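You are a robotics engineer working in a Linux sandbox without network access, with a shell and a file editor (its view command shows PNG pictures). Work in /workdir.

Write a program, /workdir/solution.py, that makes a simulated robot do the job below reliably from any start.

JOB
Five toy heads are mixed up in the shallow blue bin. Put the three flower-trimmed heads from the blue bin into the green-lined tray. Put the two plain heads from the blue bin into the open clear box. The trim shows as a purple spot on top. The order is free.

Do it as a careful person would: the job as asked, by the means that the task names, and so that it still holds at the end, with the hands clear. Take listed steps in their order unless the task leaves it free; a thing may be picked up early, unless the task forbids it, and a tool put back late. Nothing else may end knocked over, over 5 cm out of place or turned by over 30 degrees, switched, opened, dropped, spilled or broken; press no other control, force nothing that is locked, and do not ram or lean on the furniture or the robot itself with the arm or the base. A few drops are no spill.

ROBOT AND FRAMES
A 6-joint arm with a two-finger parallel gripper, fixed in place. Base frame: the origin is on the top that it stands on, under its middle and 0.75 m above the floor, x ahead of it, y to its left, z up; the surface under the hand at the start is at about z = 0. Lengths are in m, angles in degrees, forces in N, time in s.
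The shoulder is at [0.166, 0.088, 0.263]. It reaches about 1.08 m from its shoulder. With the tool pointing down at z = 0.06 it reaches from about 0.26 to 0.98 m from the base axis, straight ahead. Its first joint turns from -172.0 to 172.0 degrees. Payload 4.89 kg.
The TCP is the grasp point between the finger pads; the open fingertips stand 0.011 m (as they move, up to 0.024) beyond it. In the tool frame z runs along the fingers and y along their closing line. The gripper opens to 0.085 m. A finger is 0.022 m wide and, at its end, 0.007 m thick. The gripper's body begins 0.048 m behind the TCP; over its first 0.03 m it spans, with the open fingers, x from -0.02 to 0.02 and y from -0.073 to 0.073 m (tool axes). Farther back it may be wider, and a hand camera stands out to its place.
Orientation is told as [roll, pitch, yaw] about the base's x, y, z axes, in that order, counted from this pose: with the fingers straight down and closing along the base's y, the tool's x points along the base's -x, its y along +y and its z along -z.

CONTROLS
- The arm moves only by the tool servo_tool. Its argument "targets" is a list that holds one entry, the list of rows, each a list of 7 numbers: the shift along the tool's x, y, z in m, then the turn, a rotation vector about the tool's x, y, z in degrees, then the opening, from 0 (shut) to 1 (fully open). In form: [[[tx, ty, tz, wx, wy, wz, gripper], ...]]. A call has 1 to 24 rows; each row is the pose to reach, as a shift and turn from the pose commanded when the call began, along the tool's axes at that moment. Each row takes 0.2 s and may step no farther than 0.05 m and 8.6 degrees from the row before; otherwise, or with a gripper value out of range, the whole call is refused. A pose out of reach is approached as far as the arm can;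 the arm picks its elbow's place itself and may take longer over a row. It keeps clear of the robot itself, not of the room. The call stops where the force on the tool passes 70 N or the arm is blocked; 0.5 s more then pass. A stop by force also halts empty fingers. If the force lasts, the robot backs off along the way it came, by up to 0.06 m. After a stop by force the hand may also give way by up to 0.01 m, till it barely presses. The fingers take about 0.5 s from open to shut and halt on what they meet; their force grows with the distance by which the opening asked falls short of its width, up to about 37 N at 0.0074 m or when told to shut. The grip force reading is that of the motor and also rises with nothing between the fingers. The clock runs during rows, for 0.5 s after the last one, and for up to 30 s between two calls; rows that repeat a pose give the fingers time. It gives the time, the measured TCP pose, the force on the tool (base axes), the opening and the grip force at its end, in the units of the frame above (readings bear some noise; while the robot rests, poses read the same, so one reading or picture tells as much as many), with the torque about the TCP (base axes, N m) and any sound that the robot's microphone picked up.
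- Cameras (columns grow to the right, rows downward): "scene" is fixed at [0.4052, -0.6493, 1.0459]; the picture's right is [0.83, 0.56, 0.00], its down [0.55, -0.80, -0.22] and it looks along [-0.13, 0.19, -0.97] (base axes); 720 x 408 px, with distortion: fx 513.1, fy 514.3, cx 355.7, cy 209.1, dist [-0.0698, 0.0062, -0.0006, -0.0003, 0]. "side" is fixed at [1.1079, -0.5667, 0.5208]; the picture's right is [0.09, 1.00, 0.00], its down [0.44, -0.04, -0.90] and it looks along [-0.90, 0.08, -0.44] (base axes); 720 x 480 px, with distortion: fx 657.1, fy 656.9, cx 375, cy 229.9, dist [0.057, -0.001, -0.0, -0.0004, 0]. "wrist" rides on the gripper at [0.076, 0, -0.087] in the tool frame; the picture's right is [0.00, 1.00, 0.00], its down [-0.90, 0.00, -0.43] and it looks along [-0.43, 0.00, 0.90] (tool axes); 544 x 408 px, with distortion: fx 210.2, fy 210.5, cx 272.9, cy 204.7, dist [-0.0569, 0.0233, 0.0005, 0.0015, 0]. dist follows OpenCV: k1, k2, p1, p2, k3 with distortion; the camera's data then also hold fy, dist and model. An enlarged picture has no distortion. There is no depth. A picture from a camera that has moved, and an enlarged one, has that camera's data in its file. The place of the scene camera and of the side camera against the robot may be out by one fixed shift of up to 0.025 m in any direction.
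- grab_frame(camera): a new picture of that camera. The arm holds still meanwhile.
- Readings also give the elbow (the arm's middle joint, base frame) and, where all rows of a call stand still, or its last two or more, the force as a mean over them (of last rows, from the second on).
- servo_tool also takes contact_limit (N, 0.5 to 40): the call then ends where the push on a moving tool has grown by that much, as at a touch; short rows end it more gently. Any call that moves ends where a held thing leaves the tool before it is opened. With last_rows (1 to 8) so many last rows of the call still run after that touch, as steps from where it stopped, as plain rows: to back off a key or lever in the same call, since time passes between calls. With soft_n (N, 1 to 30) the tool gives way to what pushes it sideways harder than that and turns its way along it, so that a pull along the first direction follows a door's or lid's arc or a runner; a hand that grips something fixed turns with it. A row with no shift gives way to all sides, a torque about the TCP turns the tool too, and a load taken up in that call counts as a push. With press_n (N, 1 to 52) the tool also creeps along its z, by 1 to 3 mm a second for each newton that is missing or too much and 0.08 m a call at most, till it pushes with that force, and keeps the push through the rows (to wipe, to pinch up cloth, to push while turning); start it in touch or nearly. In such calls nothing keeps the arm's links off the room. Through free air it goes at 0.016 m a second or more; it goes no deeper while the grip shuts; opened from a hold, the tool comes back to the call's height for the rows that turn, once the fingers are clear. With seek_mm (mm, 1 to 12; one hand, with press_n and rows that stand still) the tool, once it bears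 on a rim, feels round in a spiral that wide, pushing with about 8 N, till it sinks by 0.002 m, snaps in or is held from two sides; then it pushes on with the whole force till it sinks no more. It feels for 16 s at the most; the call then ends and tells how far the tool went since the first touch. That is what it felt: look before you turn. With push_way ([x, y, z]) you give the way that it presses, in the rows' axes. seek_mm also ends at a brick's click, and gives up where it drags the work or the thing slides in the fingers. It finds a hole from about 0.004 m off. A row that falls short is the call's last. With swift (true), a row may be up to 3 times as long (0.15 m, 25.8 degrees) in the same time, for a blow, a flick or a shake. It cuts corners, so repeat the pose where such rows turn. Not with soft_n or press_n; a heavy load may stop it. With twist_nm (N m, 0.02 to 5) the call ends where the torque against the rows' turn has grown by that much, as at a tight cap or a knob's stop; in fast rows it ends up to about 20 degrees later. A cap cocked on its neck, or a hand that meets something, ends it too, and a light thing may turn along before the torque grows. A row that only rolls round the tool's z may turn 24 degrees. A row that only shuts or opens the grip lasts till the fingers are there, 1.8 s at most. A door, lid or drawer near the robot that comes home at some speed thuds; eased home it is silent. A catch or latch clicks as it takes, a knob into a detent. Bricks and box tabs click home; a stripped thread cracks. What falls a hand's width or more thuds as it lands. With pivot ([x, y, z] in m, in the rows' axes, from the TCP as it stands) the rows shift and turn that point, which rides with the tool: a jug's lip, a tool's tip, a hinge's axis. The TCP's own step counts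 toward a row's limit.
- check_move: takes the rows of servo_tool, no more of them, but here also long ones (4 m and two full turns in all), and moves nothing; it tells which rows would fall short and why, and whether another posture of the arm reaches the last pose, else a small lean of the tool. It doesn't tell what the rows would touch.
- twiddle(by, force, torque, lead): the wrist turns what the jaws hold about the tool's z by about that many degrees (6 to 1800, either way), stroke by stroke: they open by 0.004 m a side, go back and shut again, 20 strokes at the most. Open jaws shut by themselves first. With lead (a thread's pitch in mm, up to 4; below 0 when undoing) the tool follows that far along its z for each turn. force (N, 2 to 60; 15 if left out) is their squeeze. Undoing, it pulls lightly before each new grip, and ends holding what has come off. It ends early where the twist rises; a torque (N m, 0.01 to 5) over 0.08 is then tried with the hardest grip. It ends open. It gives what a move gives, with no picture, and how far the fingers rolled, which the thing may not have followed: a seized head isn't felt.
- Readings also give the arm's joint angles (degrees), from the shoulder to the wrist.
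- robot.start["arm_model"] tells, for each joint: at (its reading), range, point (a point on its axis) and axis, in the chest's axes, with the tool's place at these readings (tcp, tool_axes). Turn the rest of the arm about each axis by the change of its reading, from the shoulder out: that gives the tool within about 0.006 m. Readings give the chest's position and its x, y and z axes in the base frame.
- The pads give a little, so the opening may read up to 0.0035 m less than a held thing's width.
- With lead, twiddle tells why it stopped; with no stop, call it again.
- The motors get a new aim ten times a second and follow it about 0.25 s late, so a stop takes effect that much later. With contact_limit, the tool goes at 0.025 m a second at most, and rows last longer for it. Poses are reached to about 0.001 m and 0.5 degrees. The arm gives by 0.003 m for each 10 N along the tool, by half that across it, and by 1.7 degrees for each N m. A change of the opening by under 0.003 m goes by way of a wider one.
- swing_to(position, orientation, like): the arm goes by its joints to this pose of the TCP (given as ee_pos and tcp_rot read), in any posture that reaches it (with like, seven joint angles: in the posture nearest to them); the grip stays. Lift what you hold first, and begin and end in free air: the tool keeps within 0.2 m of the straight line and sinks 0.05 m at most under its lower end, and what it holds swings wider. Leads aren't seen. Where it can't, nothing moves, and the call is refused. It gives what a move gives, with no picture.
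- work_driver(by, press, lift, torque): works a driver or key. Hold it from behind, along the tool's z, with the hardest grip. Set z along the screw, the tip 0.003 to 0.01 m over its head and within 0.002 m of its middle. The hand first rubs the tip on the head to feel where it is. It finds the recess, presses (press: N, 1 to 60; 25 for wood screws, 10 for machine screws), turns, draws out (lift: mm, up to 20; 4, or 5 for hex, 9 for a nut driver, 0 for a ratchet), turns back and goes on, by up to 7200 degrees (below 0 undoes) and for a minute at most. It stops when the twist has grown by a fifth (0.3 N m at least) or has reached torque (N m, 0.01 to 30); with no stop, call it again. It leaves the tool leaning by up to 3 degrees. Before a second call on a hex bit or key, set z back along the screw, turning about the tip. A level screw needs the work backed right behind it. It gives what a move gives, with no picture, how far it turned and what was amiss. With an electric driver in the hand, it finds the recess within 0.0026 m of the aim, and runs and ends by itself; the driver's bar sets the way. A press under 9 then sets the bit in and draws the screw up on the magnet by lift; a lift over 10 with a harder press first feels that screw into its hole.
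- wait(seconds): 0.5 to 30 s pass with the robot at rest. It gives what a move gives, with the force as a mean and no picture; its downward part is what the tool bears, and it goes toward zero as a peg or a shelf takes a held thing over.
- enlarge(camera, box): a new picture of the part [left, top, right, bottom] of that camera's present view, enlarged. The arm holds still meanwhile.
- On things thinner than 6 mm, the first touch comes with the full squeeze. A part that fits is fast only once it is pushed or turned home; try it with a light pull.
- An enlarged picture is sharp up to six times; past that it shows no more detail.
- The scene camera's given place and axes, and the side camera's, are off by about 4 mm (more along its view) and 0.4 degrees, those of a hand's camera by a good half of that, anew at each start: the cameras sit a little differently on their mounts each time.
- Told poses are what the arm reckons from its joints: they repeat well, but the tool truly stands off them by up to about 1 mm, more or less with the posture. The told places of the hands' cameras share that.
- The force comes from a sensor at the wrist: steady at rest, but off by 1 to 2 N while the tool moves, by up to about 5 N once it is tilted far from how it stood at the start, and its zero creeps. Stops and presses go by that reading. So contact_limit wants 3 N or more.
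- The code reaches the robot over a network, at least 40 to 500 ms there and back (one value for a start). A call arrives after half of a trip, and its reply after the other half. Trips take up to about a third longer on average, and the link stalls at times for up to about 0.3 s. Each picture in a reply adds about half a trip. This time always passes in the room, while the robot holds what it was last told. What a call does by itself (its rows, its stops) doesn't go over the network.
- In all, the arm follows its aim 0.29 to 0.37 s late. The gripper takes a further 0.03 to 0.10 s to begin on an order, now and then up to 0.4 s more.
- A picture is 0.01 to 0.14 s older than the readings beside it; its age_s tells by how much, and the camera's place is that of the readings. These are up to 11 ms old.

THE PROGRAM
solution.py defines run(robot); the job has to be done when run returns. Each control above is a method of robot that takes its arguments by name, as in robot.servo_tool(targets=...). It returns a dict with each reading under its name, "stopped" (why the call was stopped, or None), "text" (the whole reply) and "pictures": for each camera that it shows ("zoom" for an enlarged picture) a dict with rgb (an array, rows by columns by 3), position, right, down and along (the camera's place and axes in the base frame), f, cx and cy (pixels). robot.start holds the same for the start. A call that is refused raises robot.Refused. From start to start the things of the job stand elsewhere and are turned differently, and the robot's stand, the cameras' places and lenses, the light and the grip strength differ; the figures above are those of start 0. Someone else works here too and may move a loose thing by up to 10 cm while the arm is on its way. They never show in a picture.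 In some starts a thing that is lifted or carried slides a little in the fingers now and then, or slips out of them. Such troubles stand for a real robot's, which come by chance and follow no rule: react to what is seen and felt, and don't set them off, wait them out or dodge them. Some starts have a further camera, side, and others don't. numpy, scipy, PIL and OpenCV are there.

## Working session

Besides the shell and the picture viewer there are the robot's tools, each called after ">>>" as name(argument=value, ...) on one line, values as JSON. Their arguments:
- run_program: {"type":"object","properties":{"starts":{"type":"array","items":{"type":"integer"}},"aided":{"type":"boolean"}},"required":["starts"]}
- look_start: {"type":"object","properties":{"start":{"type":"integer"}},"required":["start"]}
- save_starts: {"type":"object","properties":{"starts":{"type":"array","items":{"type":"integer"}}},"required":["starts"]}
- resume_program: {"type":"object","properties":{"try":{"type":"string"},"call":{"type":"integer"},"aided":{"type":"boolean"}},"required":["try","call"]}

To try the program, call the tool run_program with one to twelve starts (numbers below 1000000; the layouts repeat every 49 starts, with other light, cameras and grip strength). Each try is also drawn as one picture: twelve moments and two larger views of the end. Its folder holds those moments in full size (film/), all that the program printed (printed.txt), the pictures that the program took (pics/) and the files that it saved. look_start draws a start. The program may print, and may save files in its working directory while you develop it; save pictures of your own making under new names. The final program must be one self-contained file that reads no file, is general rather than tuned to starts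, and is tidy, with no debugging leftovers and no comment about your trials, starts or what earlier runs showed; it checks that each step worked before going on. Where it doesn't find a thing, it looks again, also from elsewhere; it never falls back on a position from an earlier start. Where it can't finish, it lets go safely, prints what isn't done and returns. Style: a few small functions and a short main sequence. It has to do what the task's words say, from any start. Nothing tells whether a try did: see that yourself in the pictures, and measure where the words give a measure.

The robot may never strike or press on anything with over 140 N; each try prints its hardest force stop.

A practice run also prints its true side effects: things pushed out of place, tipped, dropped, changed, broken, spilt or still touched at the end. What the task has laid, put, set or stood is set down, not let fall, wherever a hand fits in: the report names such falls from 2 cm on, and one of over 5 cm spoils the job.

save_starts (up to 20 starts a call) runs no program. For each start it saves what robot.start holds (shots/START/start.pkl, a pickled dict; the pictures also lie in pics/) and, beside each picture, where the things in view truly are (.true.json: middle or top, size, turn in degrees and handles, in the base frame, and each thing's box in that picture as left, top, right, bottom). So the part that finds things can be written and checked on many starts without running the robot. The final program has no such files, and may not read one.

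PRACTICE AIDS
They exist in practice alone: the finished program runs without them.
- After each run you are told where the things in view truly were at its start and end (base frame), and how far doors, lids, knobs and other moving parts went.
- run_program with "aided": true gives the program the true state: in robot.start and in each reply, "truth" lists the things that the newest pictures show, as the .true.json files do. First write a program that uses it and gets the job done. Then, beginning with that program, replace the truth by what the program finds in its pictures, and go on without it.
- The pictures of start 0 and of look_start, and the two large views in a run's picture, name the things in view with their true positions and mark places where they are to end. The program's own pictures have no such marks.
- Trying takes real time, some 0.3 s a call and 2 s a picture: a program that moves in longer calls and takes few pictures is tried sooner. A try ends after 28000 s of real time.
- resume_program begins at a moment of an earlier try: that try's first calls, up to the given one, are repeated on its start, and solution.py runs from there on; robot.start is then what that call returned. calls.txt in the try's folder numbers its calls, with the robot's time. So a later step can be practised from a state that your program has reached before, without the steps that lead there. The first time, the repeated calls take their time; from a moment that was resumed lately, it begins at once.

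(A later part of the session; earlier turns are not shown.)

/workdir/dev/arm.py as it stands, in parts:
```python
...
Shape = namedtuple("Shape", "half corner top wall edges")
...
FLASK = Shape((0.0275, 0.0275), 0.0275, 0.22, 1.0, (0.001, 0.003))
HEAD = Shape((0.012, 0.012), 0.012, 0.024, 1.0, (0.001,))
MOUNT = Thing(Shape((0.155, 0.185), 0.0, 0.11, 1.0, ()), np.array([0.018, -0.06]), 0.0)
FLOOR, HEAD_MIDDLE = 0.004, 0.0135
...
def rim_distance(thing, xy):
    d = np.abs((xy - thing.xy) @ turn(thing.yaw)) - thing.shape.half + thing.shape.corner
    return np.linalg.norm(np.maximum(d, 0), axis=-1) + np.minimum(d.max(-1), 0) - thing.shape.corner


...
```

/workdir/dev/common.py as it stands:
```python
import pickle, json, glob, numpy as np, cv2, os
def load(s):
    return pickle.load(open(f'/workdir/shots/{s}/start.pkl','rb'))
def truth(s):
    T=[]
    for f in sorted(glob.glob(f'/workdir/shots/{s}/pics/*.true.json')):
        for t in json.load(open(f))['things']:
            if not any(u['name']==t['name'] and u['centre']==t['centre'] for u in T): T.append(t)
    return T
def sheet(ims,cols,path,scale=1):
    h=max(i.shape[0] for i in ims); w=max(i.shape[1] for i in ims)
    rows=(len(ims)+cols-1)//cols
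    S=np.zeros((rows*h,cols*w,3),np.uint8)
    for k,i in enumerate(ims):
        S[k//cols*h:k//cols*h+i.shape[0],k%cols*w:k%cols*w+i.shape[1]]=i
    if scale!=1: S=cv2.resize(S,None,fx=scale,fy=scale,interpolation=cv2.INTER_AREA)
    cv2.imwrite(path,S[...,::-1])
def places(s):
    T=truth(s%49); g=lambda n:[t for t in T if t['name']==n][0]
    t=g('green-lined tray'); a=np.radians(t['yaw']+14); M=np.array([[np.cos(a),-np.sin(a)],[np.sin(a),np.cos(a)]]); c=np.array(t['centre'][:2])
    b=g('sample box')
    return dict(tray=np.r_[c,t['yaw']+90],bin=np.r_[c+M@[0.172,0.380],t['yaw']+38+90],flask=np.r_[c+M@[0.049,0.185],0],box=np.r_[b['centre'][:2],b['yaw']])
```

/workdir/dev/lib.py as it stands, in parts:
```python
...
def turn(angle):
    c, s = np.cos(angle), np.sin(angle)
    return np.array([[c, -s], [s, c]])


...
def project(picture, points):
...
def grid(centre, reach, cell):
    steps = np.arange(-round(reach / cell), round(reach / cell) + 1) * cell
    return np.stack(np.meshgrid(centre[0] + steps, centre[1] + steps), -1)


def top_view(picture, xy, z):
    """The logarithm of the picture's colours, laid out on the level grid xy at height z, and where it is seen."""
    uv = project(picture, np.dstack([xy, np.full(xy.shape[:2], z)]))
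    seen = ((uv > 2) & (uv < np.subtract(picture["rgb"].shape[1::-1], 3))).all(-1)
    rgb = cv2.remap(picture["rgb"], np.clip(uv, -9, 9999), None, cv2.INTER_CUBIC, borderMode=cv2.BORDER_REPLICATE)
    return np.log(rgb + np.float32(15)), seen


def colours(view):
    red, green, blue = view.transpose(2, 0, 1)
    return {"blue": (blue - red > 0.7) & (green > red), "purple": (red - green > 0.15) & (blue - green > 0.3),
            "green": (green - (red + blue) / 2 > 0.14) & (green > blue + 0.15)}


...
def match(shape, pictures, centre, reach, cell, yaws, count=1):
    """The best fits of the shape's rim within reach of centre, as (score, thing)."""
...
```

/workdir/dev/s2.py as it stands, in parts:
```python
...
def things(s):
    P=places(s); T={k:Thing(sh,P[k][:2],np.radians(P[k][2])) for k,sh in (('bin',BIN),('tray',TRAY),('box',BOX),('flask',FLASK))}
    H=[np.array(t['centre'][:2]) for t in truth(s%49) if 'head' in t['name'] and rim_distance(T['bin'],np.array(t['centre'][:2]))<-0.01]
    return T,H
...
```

View /workdir/dev/d.png

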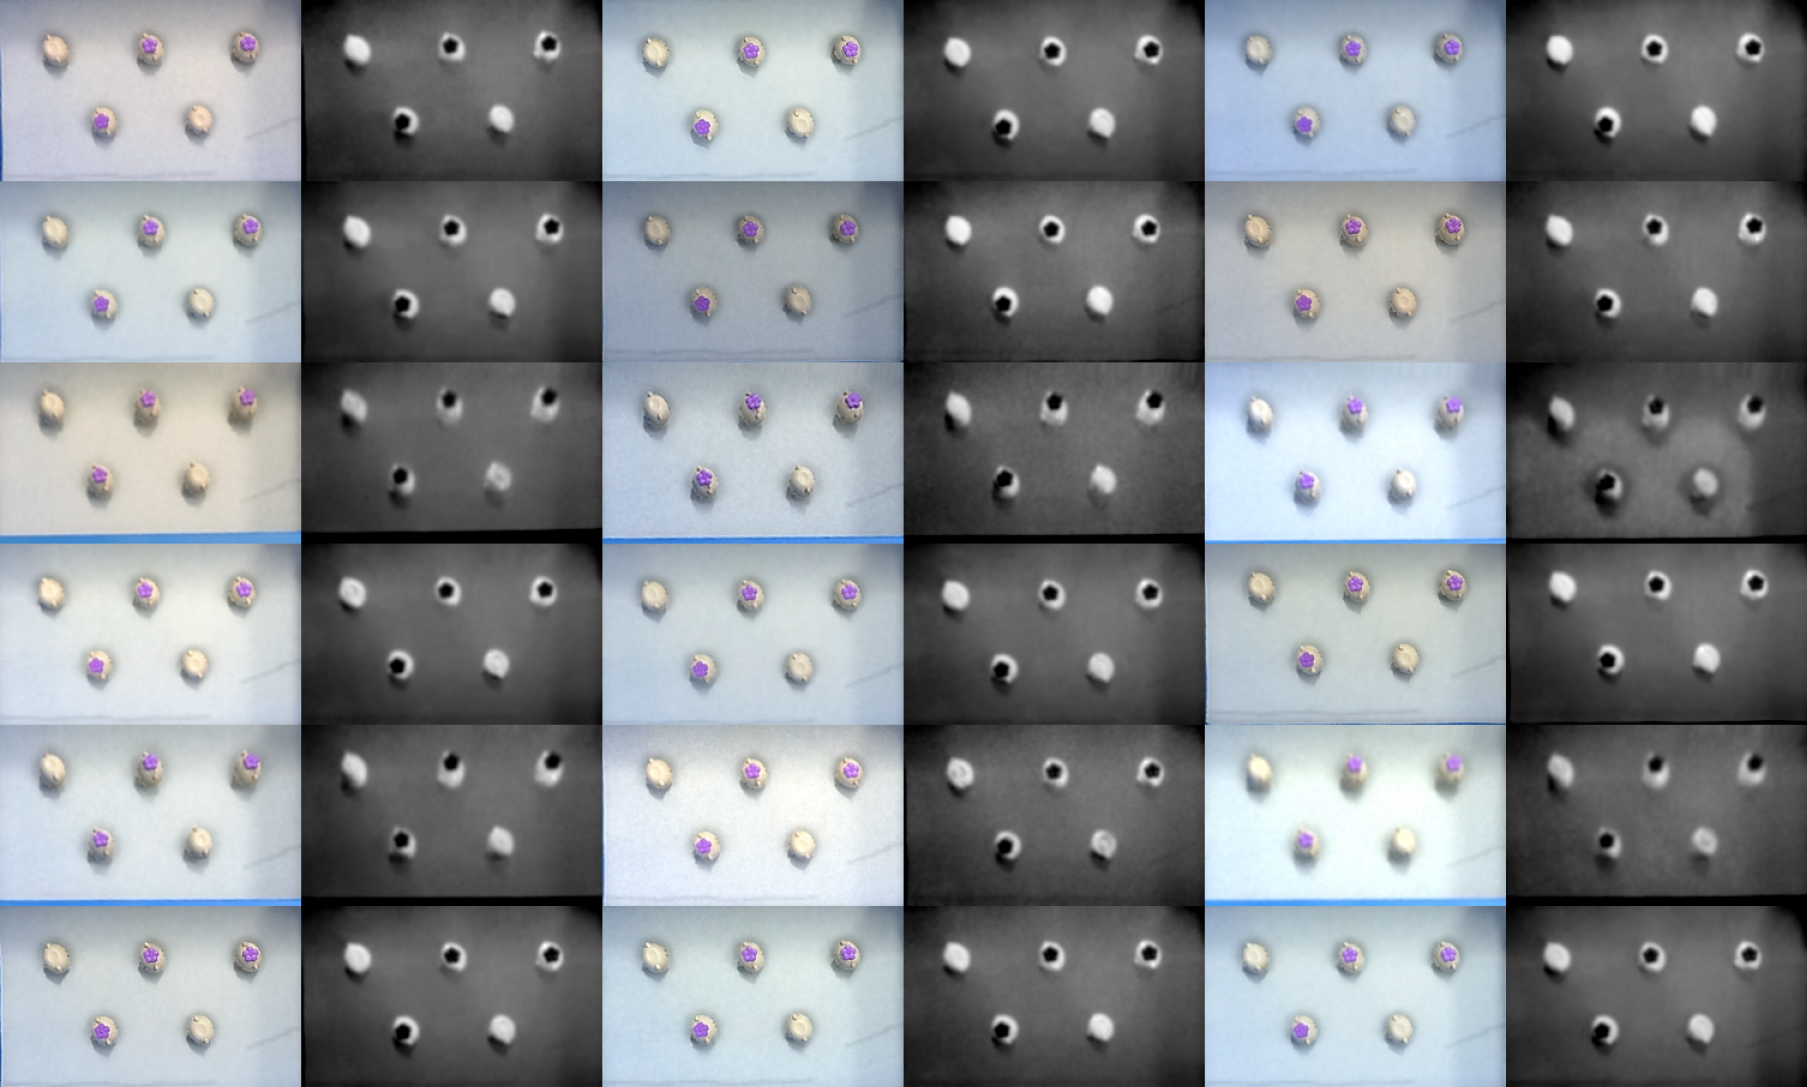

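```bash
cd /workdir/dev; cat >> vis.py <<'E'


def disc(radius):
    inside = np.linalg.norm(grid((0, 0), radius, CELL), axis=-1) <= radius
    return (inside / inside.sum()).astype(np.float32)


def blobs(likeness, purple, xy, threshold):
    """Head-sized round patches in a map of values from 0 to 1."""
    inner, outer = (cv2.filter2D(likeness.astype(np.float32), -1, disc(r)) for r in (0.0105, 0.018))
    response, heads = inner - (2.94 * outer - inner) / 1.94 * 0.5, []
    while response.max() > threshold:
        peak = xy[np.unravel_index(response.argmax(), response.shape)]
        away = np.linalg.norm(xy - peak, axis=-1)
        near = away < 0.014
        heads.append(Head(np.average(xy[near], 0, likeness[near]), purple[near].mean() > 0.02, response.max()))
        response[away < 0.017] = 0
    return heads


def heads_in_bin(picture, bin_):
    xy = grid(bin_.xy, 0.18, CELL)
    view, seen = top_view(picture, xy, HEAD_MIDDLE)
    colour = colours(view)
    warmth = cv2.GaussianBlur(view[..., 0] - view[..., 2], (0, 0), 1)
    floor = seen & (rim_distance(bin_, xy) < -0.012) & ~colour["blue"]
    if not floor.any():
        return []
    likeness = np.clip((warmth - np.median(warmth[floor]) - 0.03) / 0.08, 0, 1)
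    purple = colour["purple"] & floor
    return blobs(np.maximum(likeness * floor, cv2.dilate(purple.astype(np.uint8), np.ones((3, 3)))), purple, xy, 0.35)
E
sed -i 's/^Thing = namedtuple.*/&\nHead = namedtuple("Head", "xy trimmed score")/; s/^VIEW = .*/&\nCELL = 0.001/' arm.py; cat arm.py vis.py > lib.py; cat > p4.py <<'E'
import time,sys,pickle
from lib import *
from common import *
from s2 import things
from scipy.optimize import least_squares
np.set_printoptions(linewidth=200,precision=1,suppress=True)
def frame(p): return np.array([p['right'],p['down'],p['along']]).T
def corrected(p,x):
    F=frame(p); G=F@Rot.from_rotvec(x[3:]).as_matrix()
    return dict(p,position=p['position']+F@x[:3],right=G[:,0],down=G[:,1],along=G[:,2])
def moved(p,x,xy):
    d=(np.c_[xy,np.full(len(xy),HEAD_MIDDLE)]-p['position'])@frame(p); c=corrected(p,x); d=d@frame(c).T
    return (c['position']+d*((HEAD_MIDDLE-c['position'][2])/d[:,2:]))[:,:2]
for d in sorted(glob.glob('/workdir/runs/009*')):
    s=int(d.split('start')[1]); L=pickle.load(open(d+'/log.pkl','rb')); T,H=things(s); b=T['bin']; H=np.array(H); print(s)
    V=[]
    sv=sorted([l for l in L if l[0]=='survey'],key=lambda l:np.linalg.norm(project(l[1],np.r_[b.xy,0])-[272,204]))[:1]
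    for tag,pic,TT in [l for l in L if l[0] in('binL','binR')]+sv:
        F=heads_in_bin(pic,b); E=np.array([min(F,key=lambda f:np.linalg.norm(f.xy-h)).xy for h in H]); V.append((pic,E))
        print('  ',tag,len(F),[int(f.trimmed) for f in F],'%.2f'%min(f.score for f in F),((E-H)*1000).ravel())
    sig=np.r_[[0.003]*3,[0.004]*3]
    fit=least_squares(lambda x:np.r_[np.concatenate([(moved(p,x,E)-H).ravel() for p,E in V])/0.0005,x/sig],np.zeros(6),x_scale=sig); print('   truth fit',fit.x[:3]*1000,np.degrees(fit.x[3:])*10,'rms',np.sqrt(np.mean(fit.fun[:-6]**2))*0.5)
    for W in (V[:2],V):
        def res(x):
            M=np.array([moved(p,x,E) for p,E in W]); return np.r_[(M-M.mean(0)).ravel()/0.0005,x/sig]
        f=least_squares(res,np.zeros(6),x_scale=sig); print('   self fit',f.x[:3]*1000,np.degrees(f.x[3:])*10,'err',[(np.abs(moved(p,f.x,E)-H).max()*1000).round(1).item() for p,E in V])
E
python p4.py
```

```text
50
   binL 12 [1, 0, 0, 1, 1, 0, 0, 1, 0, 0, 0, 0] 0.35 [4.6 2.  1.5 1.  2.6 0.6 2.6 2.4 4.4 1.4]
   binR 11 [0, 1, 0, 1, 1, 1, 0, 0, 0, 0, 0] 0.36 [ 3.6  1.4  1.3 -2.3  0.7 -0.3  1.4  2.8  3.7 -0.1]
   survey 5 [0, 1, 0, 1, 1] 0.76 [ 2.5  3.  -1.8  0.4 -1.5  4.   1.   3.5  1.6  1. ]
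   truth fit [ 2.   4.8 -6.3] [ 2.7 -3.2 -0.7] rms 1.9282285702351523
   self fit [0.2 0.5 0.5] [-0.1 -0.5 -0.1] err [4.2, 4.2, 3.5]
   self fit [ 1.1 -1.6 -1.1] [-4.  -1.1 -2.9] err [4.1, 4.2, 4.4]
53
   binL 9 [1, 0, 0, 1, 1, 1, 0, 0, 1] 0.36 [-0.9  1.4 -2.1  0.7 -1.2  0.5 -1.   1.8 -1.1  1.2]
   binR 6 [0, 1, 0, 1, 1, 1] 0.37 [3.4 6.2 2.6 4.5 3.6 4.5 3.1 6.7 3.  5.3]
   survey 5 [1, 0, 0, 1, 1] 0.74 [3.8 1.9 2.7 1.4 1.5 2.1 3.  1.7 4.2 1.7]
   truth fit [ 5.9 -5.  -3.2] [ -4.5 -10.1   1.2] rms 2.045773734603941
   self fit [ 0.2 -2.4 -0.8] [ 0.8 -0.1 -0.1] err [4.0, 4.6, 4.0]
   self fit [ 0.1 -3.  -2.2] [-0.8 -0.1  0.3] err [3.8, 4.4, 3.7]
57
   binL 13 [0, 1, 0, 1, 1, 1, 0, 1, 0, 1, 0, 0, 0] 0.35 [ 1.   2.2 -0.8  0.8  0.3  0.1  1.   2.8  0.1  1.3]
   binR 9 [0, 1, 0, 1, 1, 1, 0, 0, 1] 0.35 [3.5 4.2 1.  1.8 3.  1.8 2.5 4.5 3.5 3.5]
   survey 8 [1, 0, 0, 1, 1, 1, 0, 1] 0.37 [ 3.   2.6  0.9  1.4 -1.1  2.5  2.   2.   2.1  2. ]
   truth fit [ 4.9 -2.5 -3.4] [-3.4 -8.7  2.9] rms 1.79901436698544
   self fit [ 0.2 -1.3 -0.2] [0.2 0.2 0.1] err [3.6, 3.7, 3.7]
   self fit [ 0.1 -1.9 -4.3] [-2.9  0.1  0.6] err [3.0, 3.1, 3.0]
61
   binL 7 [1, 0, 0, 1, 1, 1, 0] 0.35 [2.8 3.1 0.6 3.  1.7 2.6 2.1 2.8 3.1 2.1]
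   binR 7 [0, 1, 0, 1, 1, 1, 1] 0.37 [4.7 1.7 1.  2.  4.2 0.8 3.9 2.  4.5 1. ]
   survey 5 [0, 1, 0, 1, 1] 0.78 [ 3.8  0.8  0.3  0.1  0.8  2.   3.4 -0.3  2.7 -0.3]
   truth fit [ 3.4  3.6 -1.5] [ 4.1 -5.7  4.8] rms 2.190963256257273
   self fit [0.9 0.1 0.2] [-0.2  0.   0. ] err [3.9, 3.9, 4.3]
   self fit [ 0.2 -0.7  1.9] [-0.4  1.1  0.4] err [3.9, 4.1, 4.5]
73
   binL 11 [0, 1, 0, 1, 1, 0, 1, 1, 0, 0, 0] 0.35 [ 2.   2.6  0.2 -0.5  1.   1.5  0.9  3.6  1.3  0.6]
   binR 9 [1, 0, 1, 0, 1, 1, 0, 0, 0] 0.35 [3.4 6.3 1.6 1.5 1.8 2.8 1.3 7.  4.2 3.6]
   survey 7 [1, 0, 0, 1, 1, 0, 0] 0.35 [3.9 4.4 3.1 1.6 1.1 1.8 2.3 5.  3.  2.6]
   truth fit [ 6.5 -0.9 -8.7] [ -3.6 -11.6   0.8] rms 2.1770325002814057
   self fit [-0.2 -1.3 -0.1] [ 0.2 -0.4 -0.2] err [5.0, 5.7, 5.6]
   self fit [-0.2 -2.  -2.6] [-2.1 -0.2 -0.8] err [4.7, 5.5, 4.8]
94
   binL 8 [1, 0, 0, 1, 1, 1, 1, 0] 0.35 [ 0.7  2.1 -1.8  1.5  2.4  1.4  1.4  2.5 -0.1  2.1]
   binR 6 [0, 1, 0, 1, 1, 0] 0.35 [5.6 5.4 2.7 5.1 3.3 3.  5.4 5.9 4.5 5.2]
   survey 5 [0, 1, 0, 1, 1] 0.78 [ 6.4  2.5  3.1  0.6  3.8 -0.5  7.4  2.5  5.9  1.3]
   truth fit [2.4 6.  4. ] [11.6 -3.   7.9] rms 2.621472197556984
   self fit [ 2.4 -0.4  0.6] [ 0.6 -0.1 -0.1] err [4.2, 4.6, 5.4]
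   self fit [ 0.7 -1.3  4.5] [1.3 2.3 0.8] err [4.7, 5.1, 5.1]
```

```bash
cd /workdir/dev; cat > p5.py <<'E'
import time,sys,pickle
import lib
from lib import *
from common import *
from s2 import things
ims=[]; ob=lib.blobs
def spy(l,p,xy,t):
    F=ob(l,p,xy,t); im=(np.dstack([l,l*(1-p),l])*255).astype(np.uint8); im=cv2.resize(im,None,fx=2,fy=2,interpolation=cv2.INTER_NEAREST)
    for f in F: cv2.circle(im,tuple(((f.xy-xy[0,0])*2000+.5).round().astype(int).tolist()),21,(255,0,0),1)
    for h in H: cv2.circle(im,tuple(((h-xy[0,0])*2000+.5).round().astype(int).tolist()),2,(0,255,0),-1)
    ims.append(im[60:-60,60:-60]); return F
lib.blobs=spy
for s in(50,57,94):
    L=pickle.load(open(f'/workdir/runs/009_start{s}/log.pkl','rb')); T,H=things(s); b=T['bin']
    lib.heads_in_bin([l[1] for l in L if l[0]=='binL'][0],b)
sheet(ims,3,'d.png')
E
python p5.py
```

```text
(no output)
```

View /workdir/dev/d.png

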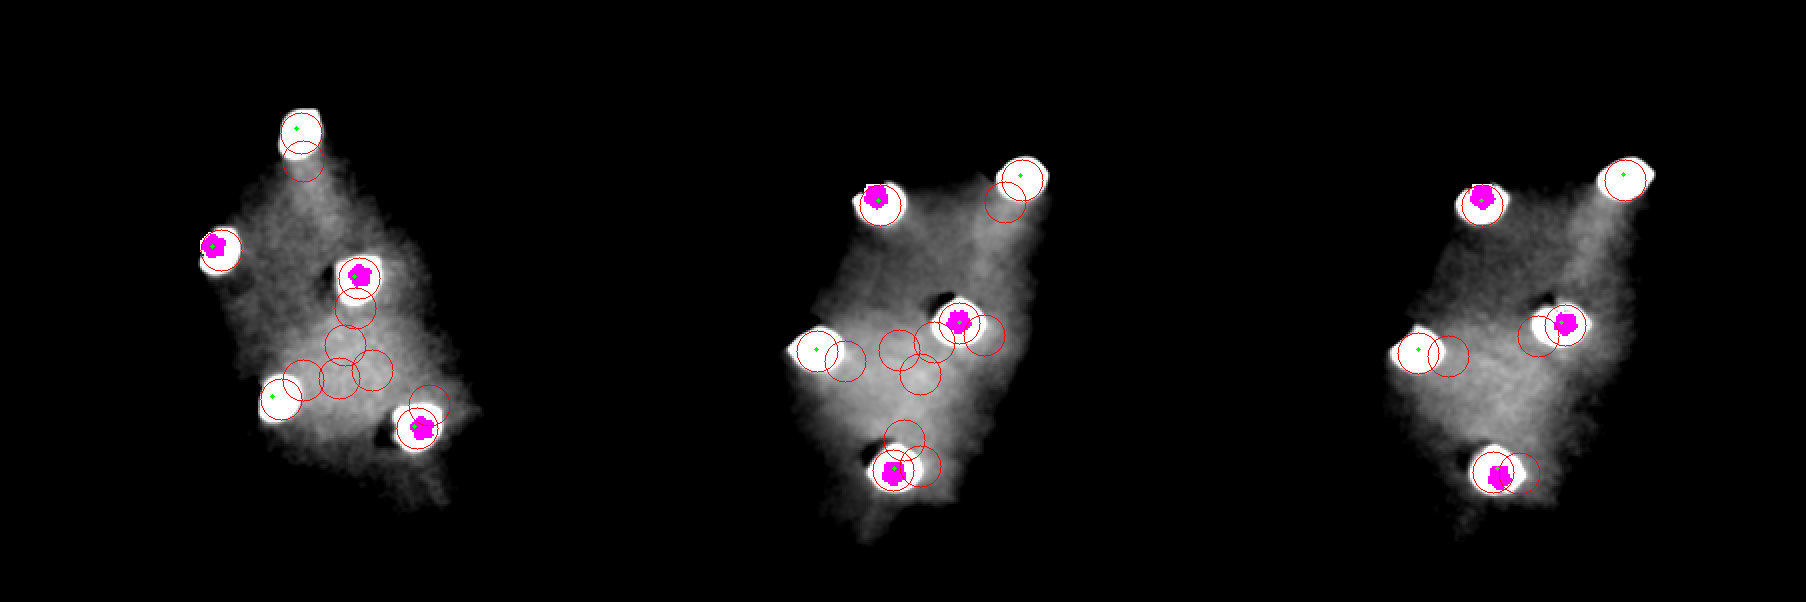

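```bash
cd /workdir/dev; python - <<'E'
s=open('vis.py').read()
s=s[:s.index('def disc(')]+'''def disc(radius):
    inside = np.linalg.norm(grid((0, 0), radius, CELL), axis=-1) <= radius
    return (inside / inside.sum()).astype(np.float32)


def blobs(contrast, purple, xy, faintest):
    """The head-sized patches that stand out of a contrast map by at least faintest."""
    body = cv2.morphologyEx(np.where(purple, 1, contrast).astype(np.float32), cv2.MORPH_OPEN, np.uint8(disc(0.005) > 0))
    response, heads = cv2.filter2D(np.minimum(body, 3 * faintest), -1, disc(0.01)), []
    while response.max() > faintest:
        centre = xy[np.unravel_index(response.argmax(), response.shape)]
        for _ in range(3):
            away = np.linalg.norm(xy - centre, axis=-1)
            near, level = away < 0.0135, np.median(body[(away < 0.01) & ~purple])
            centre = np.average(xy[near], 0, np.clip(body[near] - 0.4 * level, 1e-6, 0.3 * level + 1e-6))
        heads.append(Head(centre, purple[near].mean() > 0.02, response.max()))
        response[(away < 0.018) | (response == response.max())] = 0
    return heads


def heads_in_bin(picture, bin_):
    xy = grid(bin_.xy, 0.18, CELL)
    view, seen = top_view(picture, xy, HEAD_MIDDLE)
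    colour = colours(view)
    floor = seen & (rim_distance(bin_, xy) < -0.012)
    purple = cv2.dilate(np.uint8(colour["purple"] & floor), np.ones((3, 3))) > 0
    warmth = cv2.GaussianBlur(view[..., 0] - view[..., 2], (0, 0), 0.8)
    warmth = np.where(purple, 1, np.where(floor, warmth, -1)).astype(np.float32)
    liner = cv2.medianBlur(np.uint8(np.clip(warmth * 200 + 170, 0, 255)), 45) / 200 - 0.85
    return blobs(np.maximum(warmth - liner, 0), purple, xy, 0.07)
'''
open('vis.py','w').write(s)
E
cat arm.py vis.py > lib.py; python p4.py
```

```text
50
   binL 9 [0, 0, 1, 1, 1, 0, 0, 0, 0] 0.10 [3.7 2.3 2.1 0.2 2.5 1.2 2.2 1.9 3.4 1.1]
   binR 9 [0, 0, 1, 1, 1, 0, 0, 0, 0] 0.09 [ 2.6  1.   1.4 -1.9  0.9  0.3  1.1  1.2  2.4  0.3]
   survey 9 [0, 0, 0, 1, 0, 1, 0, 0, 1] 0.10 [ 1.9  3.4 -1.8  0.8 -1.6  3.8  0.9  2.4  1.4  1.3]
   truth fit [ 2.3  3.4 -4.1] [ 1.8 -3.7 -1.3] rms 1.615836963055251
   self fit [-0.1  0.5  0.3] [-0.2 -0.2 -0.1] err [3.1, 3.1, 3.3]
   self fit [ 0.9 -1.3 -1.8] [-3.9 -1.1 -2.3] err [3.0, 3.1, 3.6]
53
   binL 9 [0, 1, 0, 1, 1, 0, 0, 0, 0] 0.09 [-1.5  0.7 -1.2  1.  -1.7  0.8 -0.8  0.8 -1.7  0.5]
   binR 9 [0, 1, 0, 1, 1, 0, 0, 0, 0] 0.09 [2.9 5.3 3.5 4.7 2.8 4.5 3.5 5.6 2.4 4.7]
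   survey 9 [0, 1, 0, 1, 1, 0, 0, 0, 0] 0.08 [3.4 1.3 3.1 2.4 2.6 1.4 3.1 1.  3.  1.1]
   truth fit [ 5.9 -6.  -0.6] [-4.6 -9.4 -0.5] rms 1.7573703843716364
   self fit [ 0.2 -2.4 -0.8] [ 0.7 -0.1 -0. ] err [3.0, 3.5, 4.3]
   self fit [ 0.6 -2.4 -2.9] [-0.4 -0.9  0.4] err [3.5, 3.1, 4.2]
57
   binL 9 [0, 0, 1, 1, 1, 0, 0, 0, 0] 0.09 [0.7 1.3 0.6 1.2 0.5 0.4 1.2 1.5 0.2 0.5]
   binR 9 [0, 0, 1, 1, 1, 0, 0, 0, 0] 0.08 [3.1 3.2 2.  2.3 2.7 2.9 3.2 3.2 2.3 2.5]
   survey 8 [0, 0, 1, 1, 1, 0, 0, 0] 0.10 [2.5 1.9 2.1 1.9 1.1 1.9 1.7 1.3 1.8 0.9]
   truth fit [ 4.4 -2.8 -0.3] [-2.3 -7.5  0.7] rms 1.4968714835605939
   self fit [-0.2 -1.2 -0.3] [0.2 0.3 0.2] err [2.4, 2.3, 2.9]
   self fit [-0.2 -2.  -2.8] [-2.3  0.3  0.4] err [2.4, 2.5, 2.7]
61
   binL 9 [0, 0, 1, 1, 1, 0, 0, 0, 0] 0.10 [2.  2.9 2.3 2.5 2.5 3.3 1.8 2.  2.1 2.4]
   binR 9 [0, 0, 1, 1, 1, 0, 0, 0, 0] 0.09 [3.7 1.7 2.1 1.2 3.5 1.4 3.7 0.7 3.5 1.7]
   survey 9 [0, 0, 1, 0, 0, 1, 1, 0, 0] 0.10 [ 2.8  1.4  0.3  0.7  0.6  1.5  3.3 -1.1  2.5 -0.2]
   truth fit [3.8 2.3 1.5] [ 3.7 -6.   2.9] rms 2.054333280927647
   self fit [ 0.9 -0.2  0.1] [-0.7 -0.2 -0.1] err [3.1, 3.1, 4.0]
   self fit [-0.1 -1.4  2.5] [-1.2  1.1  0.8] err [2.9, 3.4, 4.0]
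73
   binL 9 [0, 0, 1, 1, 1, 0, 0, 0, 0] 0.10 [ 2.   1.6  1.2 -0.4  0.9  0.9  1.3  2.5  1.7 -0. ]
   binR 9 [0, 0, 1, 1, 1, 0, 0, 0, 0] 0.09 [2.8 5.1 1.9 1.9 1.5 2.9 2.1 5.9 2.7 3.2]
   survey 9 [0, 0, 1, 1, 1, 0, 0, 0, 0] 0.08 [3.4 3.6 2.8 2.6 1.5 2.1 2.6 4.1 2.8 2. ]
   truth fit [ 5.3 -1.5 -5.4] [ -3.1 -10.2   0.5] rms 1.8521665710509827
   self fit [-0.6 -1.1 -0.3] [ 0.2 -0.2 -0.1] err [4.0, 4.5, 4.3]
   self fit [-0.8 -1.9 -3.2] [-2.5  0.3 -0.8] err [3.7, 4.2, 3.5]
94
   binL 9 [0, 0, 1, 1, 1, 0, 0, 0, 0] 0.09 [ 0.3  1.3 -0.2  1.7 -0.1  2.   1.6  1.6 -0.3  1.5]
   binR 9 [0, 0, 1, 1, 1, 0, 0, 0, 0] 0.09 [4.7 4.9 3.4 4.8 3.5 4.3 6.2 4.8 3.8 4.8]
   survey 9 [0, 0, 1, 1, 1, 0, 0, 0, 0] 0.09 [ 6.3  2.2  4.2  0.7  3.4 -0.4  7.9  1.9  5.2  1.4]
   truth fit [2.6 5.2 5.6] [11.4 -2.8  6.4] rms 2.374211182294136
   self fit [ 2.2 -0.6 -0.1] [-0.1  0.3  0.1] err [3.7, 4.1, 6.1]
   self fit [ 0.9 -0.9  4.4] [1.7 2.  1.5] err [3.7, 3.9, 4.6]
```

```bash
cd /workdir/dev; cat > p5.py <<'E'
import time,sys,pickle
from lib import *
from common import *
from s2 import things
ims=[]
for s in(50,57,61,53):
    L=pickle.load(open(f'/workdir/runs/009_start{s}/log.pkl','rb')); T,H=things(s); b=T['bin']
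    for tag in('binL','binR'):
        pic=[l[1] for l in L if l[0]==tag][0]
        for h in H:
            v,_=top_view(pic,grid(h,0.021,0.00025),HEAD_MIDDLE); im=(np.exp(v)-15).clip(0,255).astype(np.uint8).copy()
            cv2.circle(im,(84,84),42,(255,0,0),1); ims.append(im)
sheet(ims,10,'d.png')
E
python p5.py
```

```text
(no output)
```

View /workdir/dev/d.png

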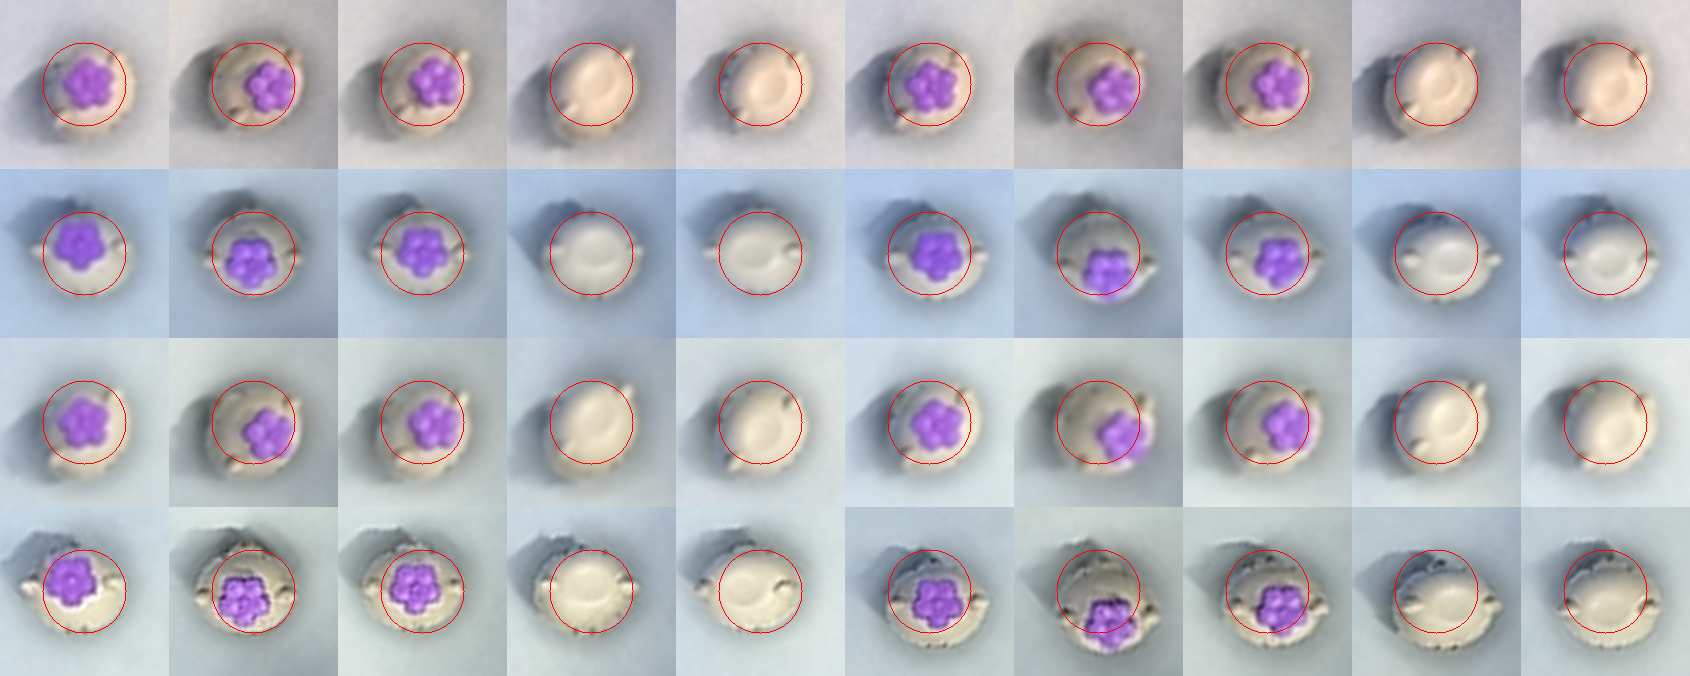

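```bash
cd /workdir/dev; python - <<'E'
s=open('vis.py').read()
s=s[:s.index('def blobs(')]+'''def blobs(picture, contrast, purple, xy, faintest):
    """The head-sized patches that stand out of a contrast map, each centred on its outline in the picture."""
    body = cv2.morphologyEx(np.where(purple, 1, contrast).astype(np.float32), cv2.MORPH_OPEN, np.uint8(disc(0.005) > 0))
    response, heads = cv2.filter2D(np.minimum(body, 3 * faintest), -1, disc(0.011)), []
    while response.max() > faintest:
        peak = xy[np.unravel_index(response.argmax(), response.shape)]
        score, head = match(HEAD, [picture], peak, 0.005, 0.0005, [0.0])[0]
        away = np.linalg.norm(xy - head.xy, axis=-1)
        heads.append(Head(head.xy, purple[away < 0.0135].mean() > 0.02, score))
        response[away < 0.018] = 0
    return heads


def heads_in_bin(picture, bin_):
    xy = grid(bin_.xy, 0.18, CELL)
    view, seen = top_view(picture, xy, HEAD_MIDDLE)
    colour = colours(view)
    floor = seen & (rim_distance(bin_, xy) < -0.012) & ~colour["blue"]
    if not floor.any():
        return []
    warmth = cv2.GaussianBlur(view[..., 0] - view[..., 2], (0, 0), 0.8)
    warmth = np.clip(warmth - np.median(warmth[floor]), 0, 0.5) * floor
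    liner = cv2.medianBlur(np.uint8(warmth * 500), 45) / 500
    purple = cv2.dilate(np.uint8(colour["purple"] & floor), np.ones((3, 3))) > 0
    return blobs(picture, np.maximum(warmth - liner, 0), purple, xy, 0.06)
'''
open('vis.py','w').write(s)
s=open('arm.py').read()
s=s.replace("HEAD = Shape((0.012, 0.012), 0.012, 0.024, 1.0, (0.001,))","HEAD = Shape((0.012, 0.012), 0.012, 0.0135, 1.0, (0.0, 0.0005, 0.001, 0.0015))")
open('arm.py','w').write(s)
E
cat arm.py vis.py > lib.py; python p4.py
```

```text
50
   binL 5 [0, 0, 1, 1, 1] 0.42 [ 2.3 -1.4  2.3 -2.9 -2.2  1.6  4.3  1.6  5.8  1.6]
   binR 5 [0, 0, 1, 1, 1] 0.37 [ 1.3 -3.4 -0.2 -0.9 -1.2  0.6 -1.2  4.1  4.8  1.1]
   survey 5 [0, 0, 1, 1, 1] 0.31 [-0.2 -1.9  0.3 -1.4 -4.2  2.1  0.8  4.6 -0.7 -1.9]
   truth fit [-3.   2.6 -5.6] [ 0.4  4.  -0.7] rms 2.38069237741875
   self fit [-0.2  0.8  2.1] [ 1.7 -0.9 -0.5] err [4.9, 5.7, 4.6]
   self fit [-0.3 -3.5  5.5] [-2.9  1.4 -5.9] err [4.6, 5.5, 5.2]
53
   binL 5 [0, 0, 1, 1, 1] 0.51 [ 1.5 -3.   1.5 -1.   1.  -3.5 -5.   1.5 -0.5  2.5]
   binR 5 [0, 0, 1, 1, 1] 0.45 [-2.   1.5  1.   5.  -2.   1.5  6.   7.5  5.   7. ]
   survey 5 [0, 0, 1, 1, 1] 0.36 [-1.   2.5  0.  -0.5  2.5 -1.5  3.   3.5  5.   3.5]
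   truth fit [ 1.  -5.2 -3.2] [-5.4 -2.9 -2.2] rms 2.801292055475278
   self fit [-3.1 -4.4  6.2] [0.7 2.7 1.4] err [5.2, 6.1, 6.0]
   self fit [-3.  -6.8  3.2] [-4.7  2.7  0.9] err [4.9, 5.9, 4.6]
57
   binL 5 [0, 1, 0, 1, 1] 0.52 [ 4.  -1.5  3.  -1.  -4.  -3.  -2.5  2.5  3.  -1.5]
   binR 5 [0, 0, 1, 1, 1] 0.49 [-2.  -1.   4.  -0.5 -2.  -1.  -0.5  4.5  2.5  5. ]
   survey 5 [0, 0, 1, 1, 1] 0.40 [-2.  -1.5 -1.5 -2.5 -4.  -2.5  0.   2.   2.5  2.5]
   truth fit [-4.   1.4 -8.2] [-1.2  6.  -2.8] rms 2.2794915251930554
   self fit [-1.7 -2.3  2.5] [-1.   1.1  0.6] err [4.4, 4.2, 5.2]
   self fit [-5.3 -1.7 -3.2] [-3.2  7.3 -0.3] err [4.1, 4.0, 3.0]
61
   binL 5 [0, 0, 1, 1, 1] 0.45 [-2.7  3.6  1.8 -0.4 -2.7 -0.4  4.3  1.1  4.3  2.6]
   binR 5 [0, 0, 1, 1, 1] 0.38 [ 2.3 -2.9  0.3  2.6  2.3 -2.9  2.3  4.1  2.3 -1.9]
   survey 5 [0, 0, 1, 1, 1] 0.36 [-2.7  1.1  2.3 -0.9  3.8  2.6  0.8 -2.4 -2.7  0.1]
   truth fit [2.6 3.  2.5] [ 4.6 -2.9 -0.8] rms 2.4295032112140746
   self fit [1.5 1.2 6.7] [ 4.2 -1.1 -0.6] err [4.8, 6.0, 4.3]
   self fit [ 0.2  3.  -0.3] [ 3.1  1.8 -3.1] err [5.2, 4.6, 4.7]
73
   binL 5 [0, 1, 0, 1, 1] 0.50 [ 5.  -1.5 -2.5 -3.5  4.5 -2.5 -1.5  4.5  3.5  2. ]
   binR 5 [0, 0, 1, 1, 1] 0.44 [-2.   0.   4.  -0.5 -3.   1.5 -0.5  8.   4.   6.5]
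   survey 5 [0, 0, 1, 1, 1] 0.44 [ 5.  -1.  -1.5 -1.5 -3.  -1.  -0.5  1.5  4.   4.5]
   truth fit [-4.8  2.1 -9. ] [-0.6  3.9  3.2] rms 3.0083199192486147
   self fit [-2.2 -3.3  6.1] [-0.7  0.7  0.4] err [7.1, 7.4, 4.5]
   self fit [-6.  -3.7  6.7] [-1.   6.9  1.1] err [7.2, 7.8, 5.1]
94
   binL 6 [0, 0, 1, 1, 1, 1] 0.31 [-5.  -2.5  3.   0.  -1.   3.5  0.5  3.5  1.5  3.5]
   binR 5 [0, 0, 1, 1, 1] 0.38 [0.5 0.  2.  5.  2.5 7.  4.5 6.5 6.5 7.5]
   survey 5 [0, 0, 1, 1, 1] 0.34 [ 2.  -2.   9.   2.   4.5  3.5  6.   4.   2.  -4. ]
   truth fit [3.5 4.1 6.5] [10.5 -1.9 -0.5] rms 3.3008903527872846
   self fit [ 2.3 -0.5  1.3] [ 1.3  0.  -0.3] err [5.4, 5.5, 6.6]
   self fit [ 0.1 -1.4  5.7] [ 2.   3.9 -1.3] err [6.3, 5.9, 7.2]
```

```bash
cd /workdir/dev; cat > p6.py <<'E'
import time,sys,pickle
from lib import *
from common import *
from s2 import things
np.set_printoptions(linewidth=200,precision=1,suppress=True)
D=[]
for s in(50,57,61,53,73,94):
    L=pickle.load(open(f'/workdir/runs/009_start{s}/log.pkl','rb')); T,H=things(s); b=T['bin']
    D.append((b,H,[[l[1] for l in L if l[0]==tag][0] for tag in('binL','binR')]))
def centre(pic,h,k,lo,hi):
    xy=grid(h,0.022,CELL); v,_=top_view(pic,xy,HEAD_MIDDLE); purple=cv2.dilate(np.uint8(colours(v)['purple']),np.ones((3,3)))>0
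    w=cv2.GaussianBlur(v[...,0]-v[...,2]-k*v[...,1],(0,0),0.6); c=h
    for _ in range(4):
        away=np.linalg.norm(xy-c,axis=-1); bg=np.median(w[(away>0.015)&(away<0.019)]); fg=np.median(w[(away<0.01)&~purple])
        m=np.where(purple,1,np.clip(((w-bg)/(fg-bg)-lo)/(hi-lo),0,1)); near=away<0.0145
        c=np.average(xy[near],0,m[near])
    return c,fg-bg
for k in(0,0.05,0.1,0.15,0.2,0.25,0.3):
  for lo,hi in((0.3,0.5),(0.5,0.7)):
    E=np.array([[[ (centre(p,h,k,lo,hi)[0]-h)@turn(b.yaw) for h in H] for p in P] for b,H,P in D])*1000
    M=E.mean(1); dif=E[:,0]-E[:,1]
    print(k,lo,'bias',M.mean((0,1)),'sd',M.std((0,1)),'max',np.abs(M).max().round(1),'L-R scatter',(dif-dif.mean(1,keepdims=True)).std().round(2),M.mean(1).ravel())
E
python p6.py
```

```text
0 0.3 bias [ 1.7 -1.8] sd [1.1 1.4] max 4.5 L-R scatter 1.63 [ 1.5 -1.7  1.  -2.1  2.8 -1.6  1.9 -0.8  1.1 -1.5  1.8 -3.4]
0 0.5 bias [ 1.7 -2. ] sd [1.  1.3] max 4.6 L-R scatter 1.46 [ 1.5 -1.8  1.  -2.2  2.8 -1.8  2.  -0.9  1.1 -1.7  1.9 -3.5]
0.05 0.3 bias [ 1.6 -1.7] sd [1.1 1.5] max 4.4 L-R scatter 1.91 [ 1.5 -1.6  0.9 -2.   2.7 -1.5  1.7 -0.5  0.9 -1.3  1.7 -3.3]
0.05 0.5 bias [ 1.6 -1.9] sd [1.  1.3] max 4.6 L-R scatter 1.53 [ 1.4 -1.7  0.9 -2.1  2.7 -1.7  1.9 -0.8  1.  -1.6  1.8 -3.4]
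0.1 0.3 bias [ 1.5 -1.8] sd [1.2 1.2] max 4.4 L-R scatter 1.55 [ 1.4 -1.5  0.8 -1.9  2.5 -1.4  2.1 -1.6  0.6 -1.1  1.6 -3.2]
0.1 0.5 bias [ 1.6 -1.9] sd [1.1 1.1] max 4.5 L-R scatter 1.38 [ 1.3 -1.5  0.8 -2.   2.6 -1.5  2.1 -1.6  0.8 -1.3  1.7 -3.3]
0.15 0.3 bias [ 1.3 -1.6] sd [1.3 1.2] max 4.4 L-R scatter 1.6 [ 1.2 -1.3  0.7 -1.8  2.3 -1.2  1.9 -1.5  0.4 -1.   1.4 -2.9]
0.15 0.5 bias [ 1.4 -1.7] sd [1.2 1.2] max 4.5 L-R scatter 1.58 [ 1.2 -1.4  0.7 -1.9  2.5 -1.4  1.9 -1.5  0.5 -1.1  1.5 -3.2]
0.2 0.3 bias [ 1.3 -1.6] sd [1.2 1. ] max 4.3 L-R scatter 0.37 [ 1.1 -1.   0.6 -1.7  2.1 -0.9  1.8 -1.4  1.  -2.1  1.2 -2.7]
0.2 0.5 bias [ 1.4 -1.8] sd [1.1 0.9] max 4.5 L-R scatter 0.41 [ 1.1 -1.2  0.6 -1.8  2.3 -1.2  1.8 -1.4  1.  -2.2  1.4 -3. ]
0.25 0.3 bias [ 1.1 -1.4] sd [1.3 1.1] max 4.2 L-R scatter 0.4 [ 0.9 -0.7  0.4 -1.5  2.  -0.6  1.6 -1.2  0.8 -1.9  1.  -2.3]
0.25 0.5 bias [ 1.2 -1.6] sd [1.2 1. ] max 4.4 L-R scatter 0.44 [ 0.9 -1.   0.5 -1.7  2.1 -0.9  1.7 -1.3  0.9 -2.1  1.2 -2.7]
0.3 0.3 bias [ 0.9 -1.1] sd [1.3 1.1] max 3.8 L-R scatter 0.4 [ 0.7 -0.4  0.2 -1.3  1.8 -0.3  1.5 -1.   0.7 -1.7  0.8 -1.9]
0.3 0.5 bias [ 1.  -1.4] sd [1.3 1.1] max 4.3 L-R scatter 0.48 [ 0.8 -0.7  0.3 -1.5  1.8 -0.6  1.5 -1.1  0.7 -1.9  1.  -2.4]
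```

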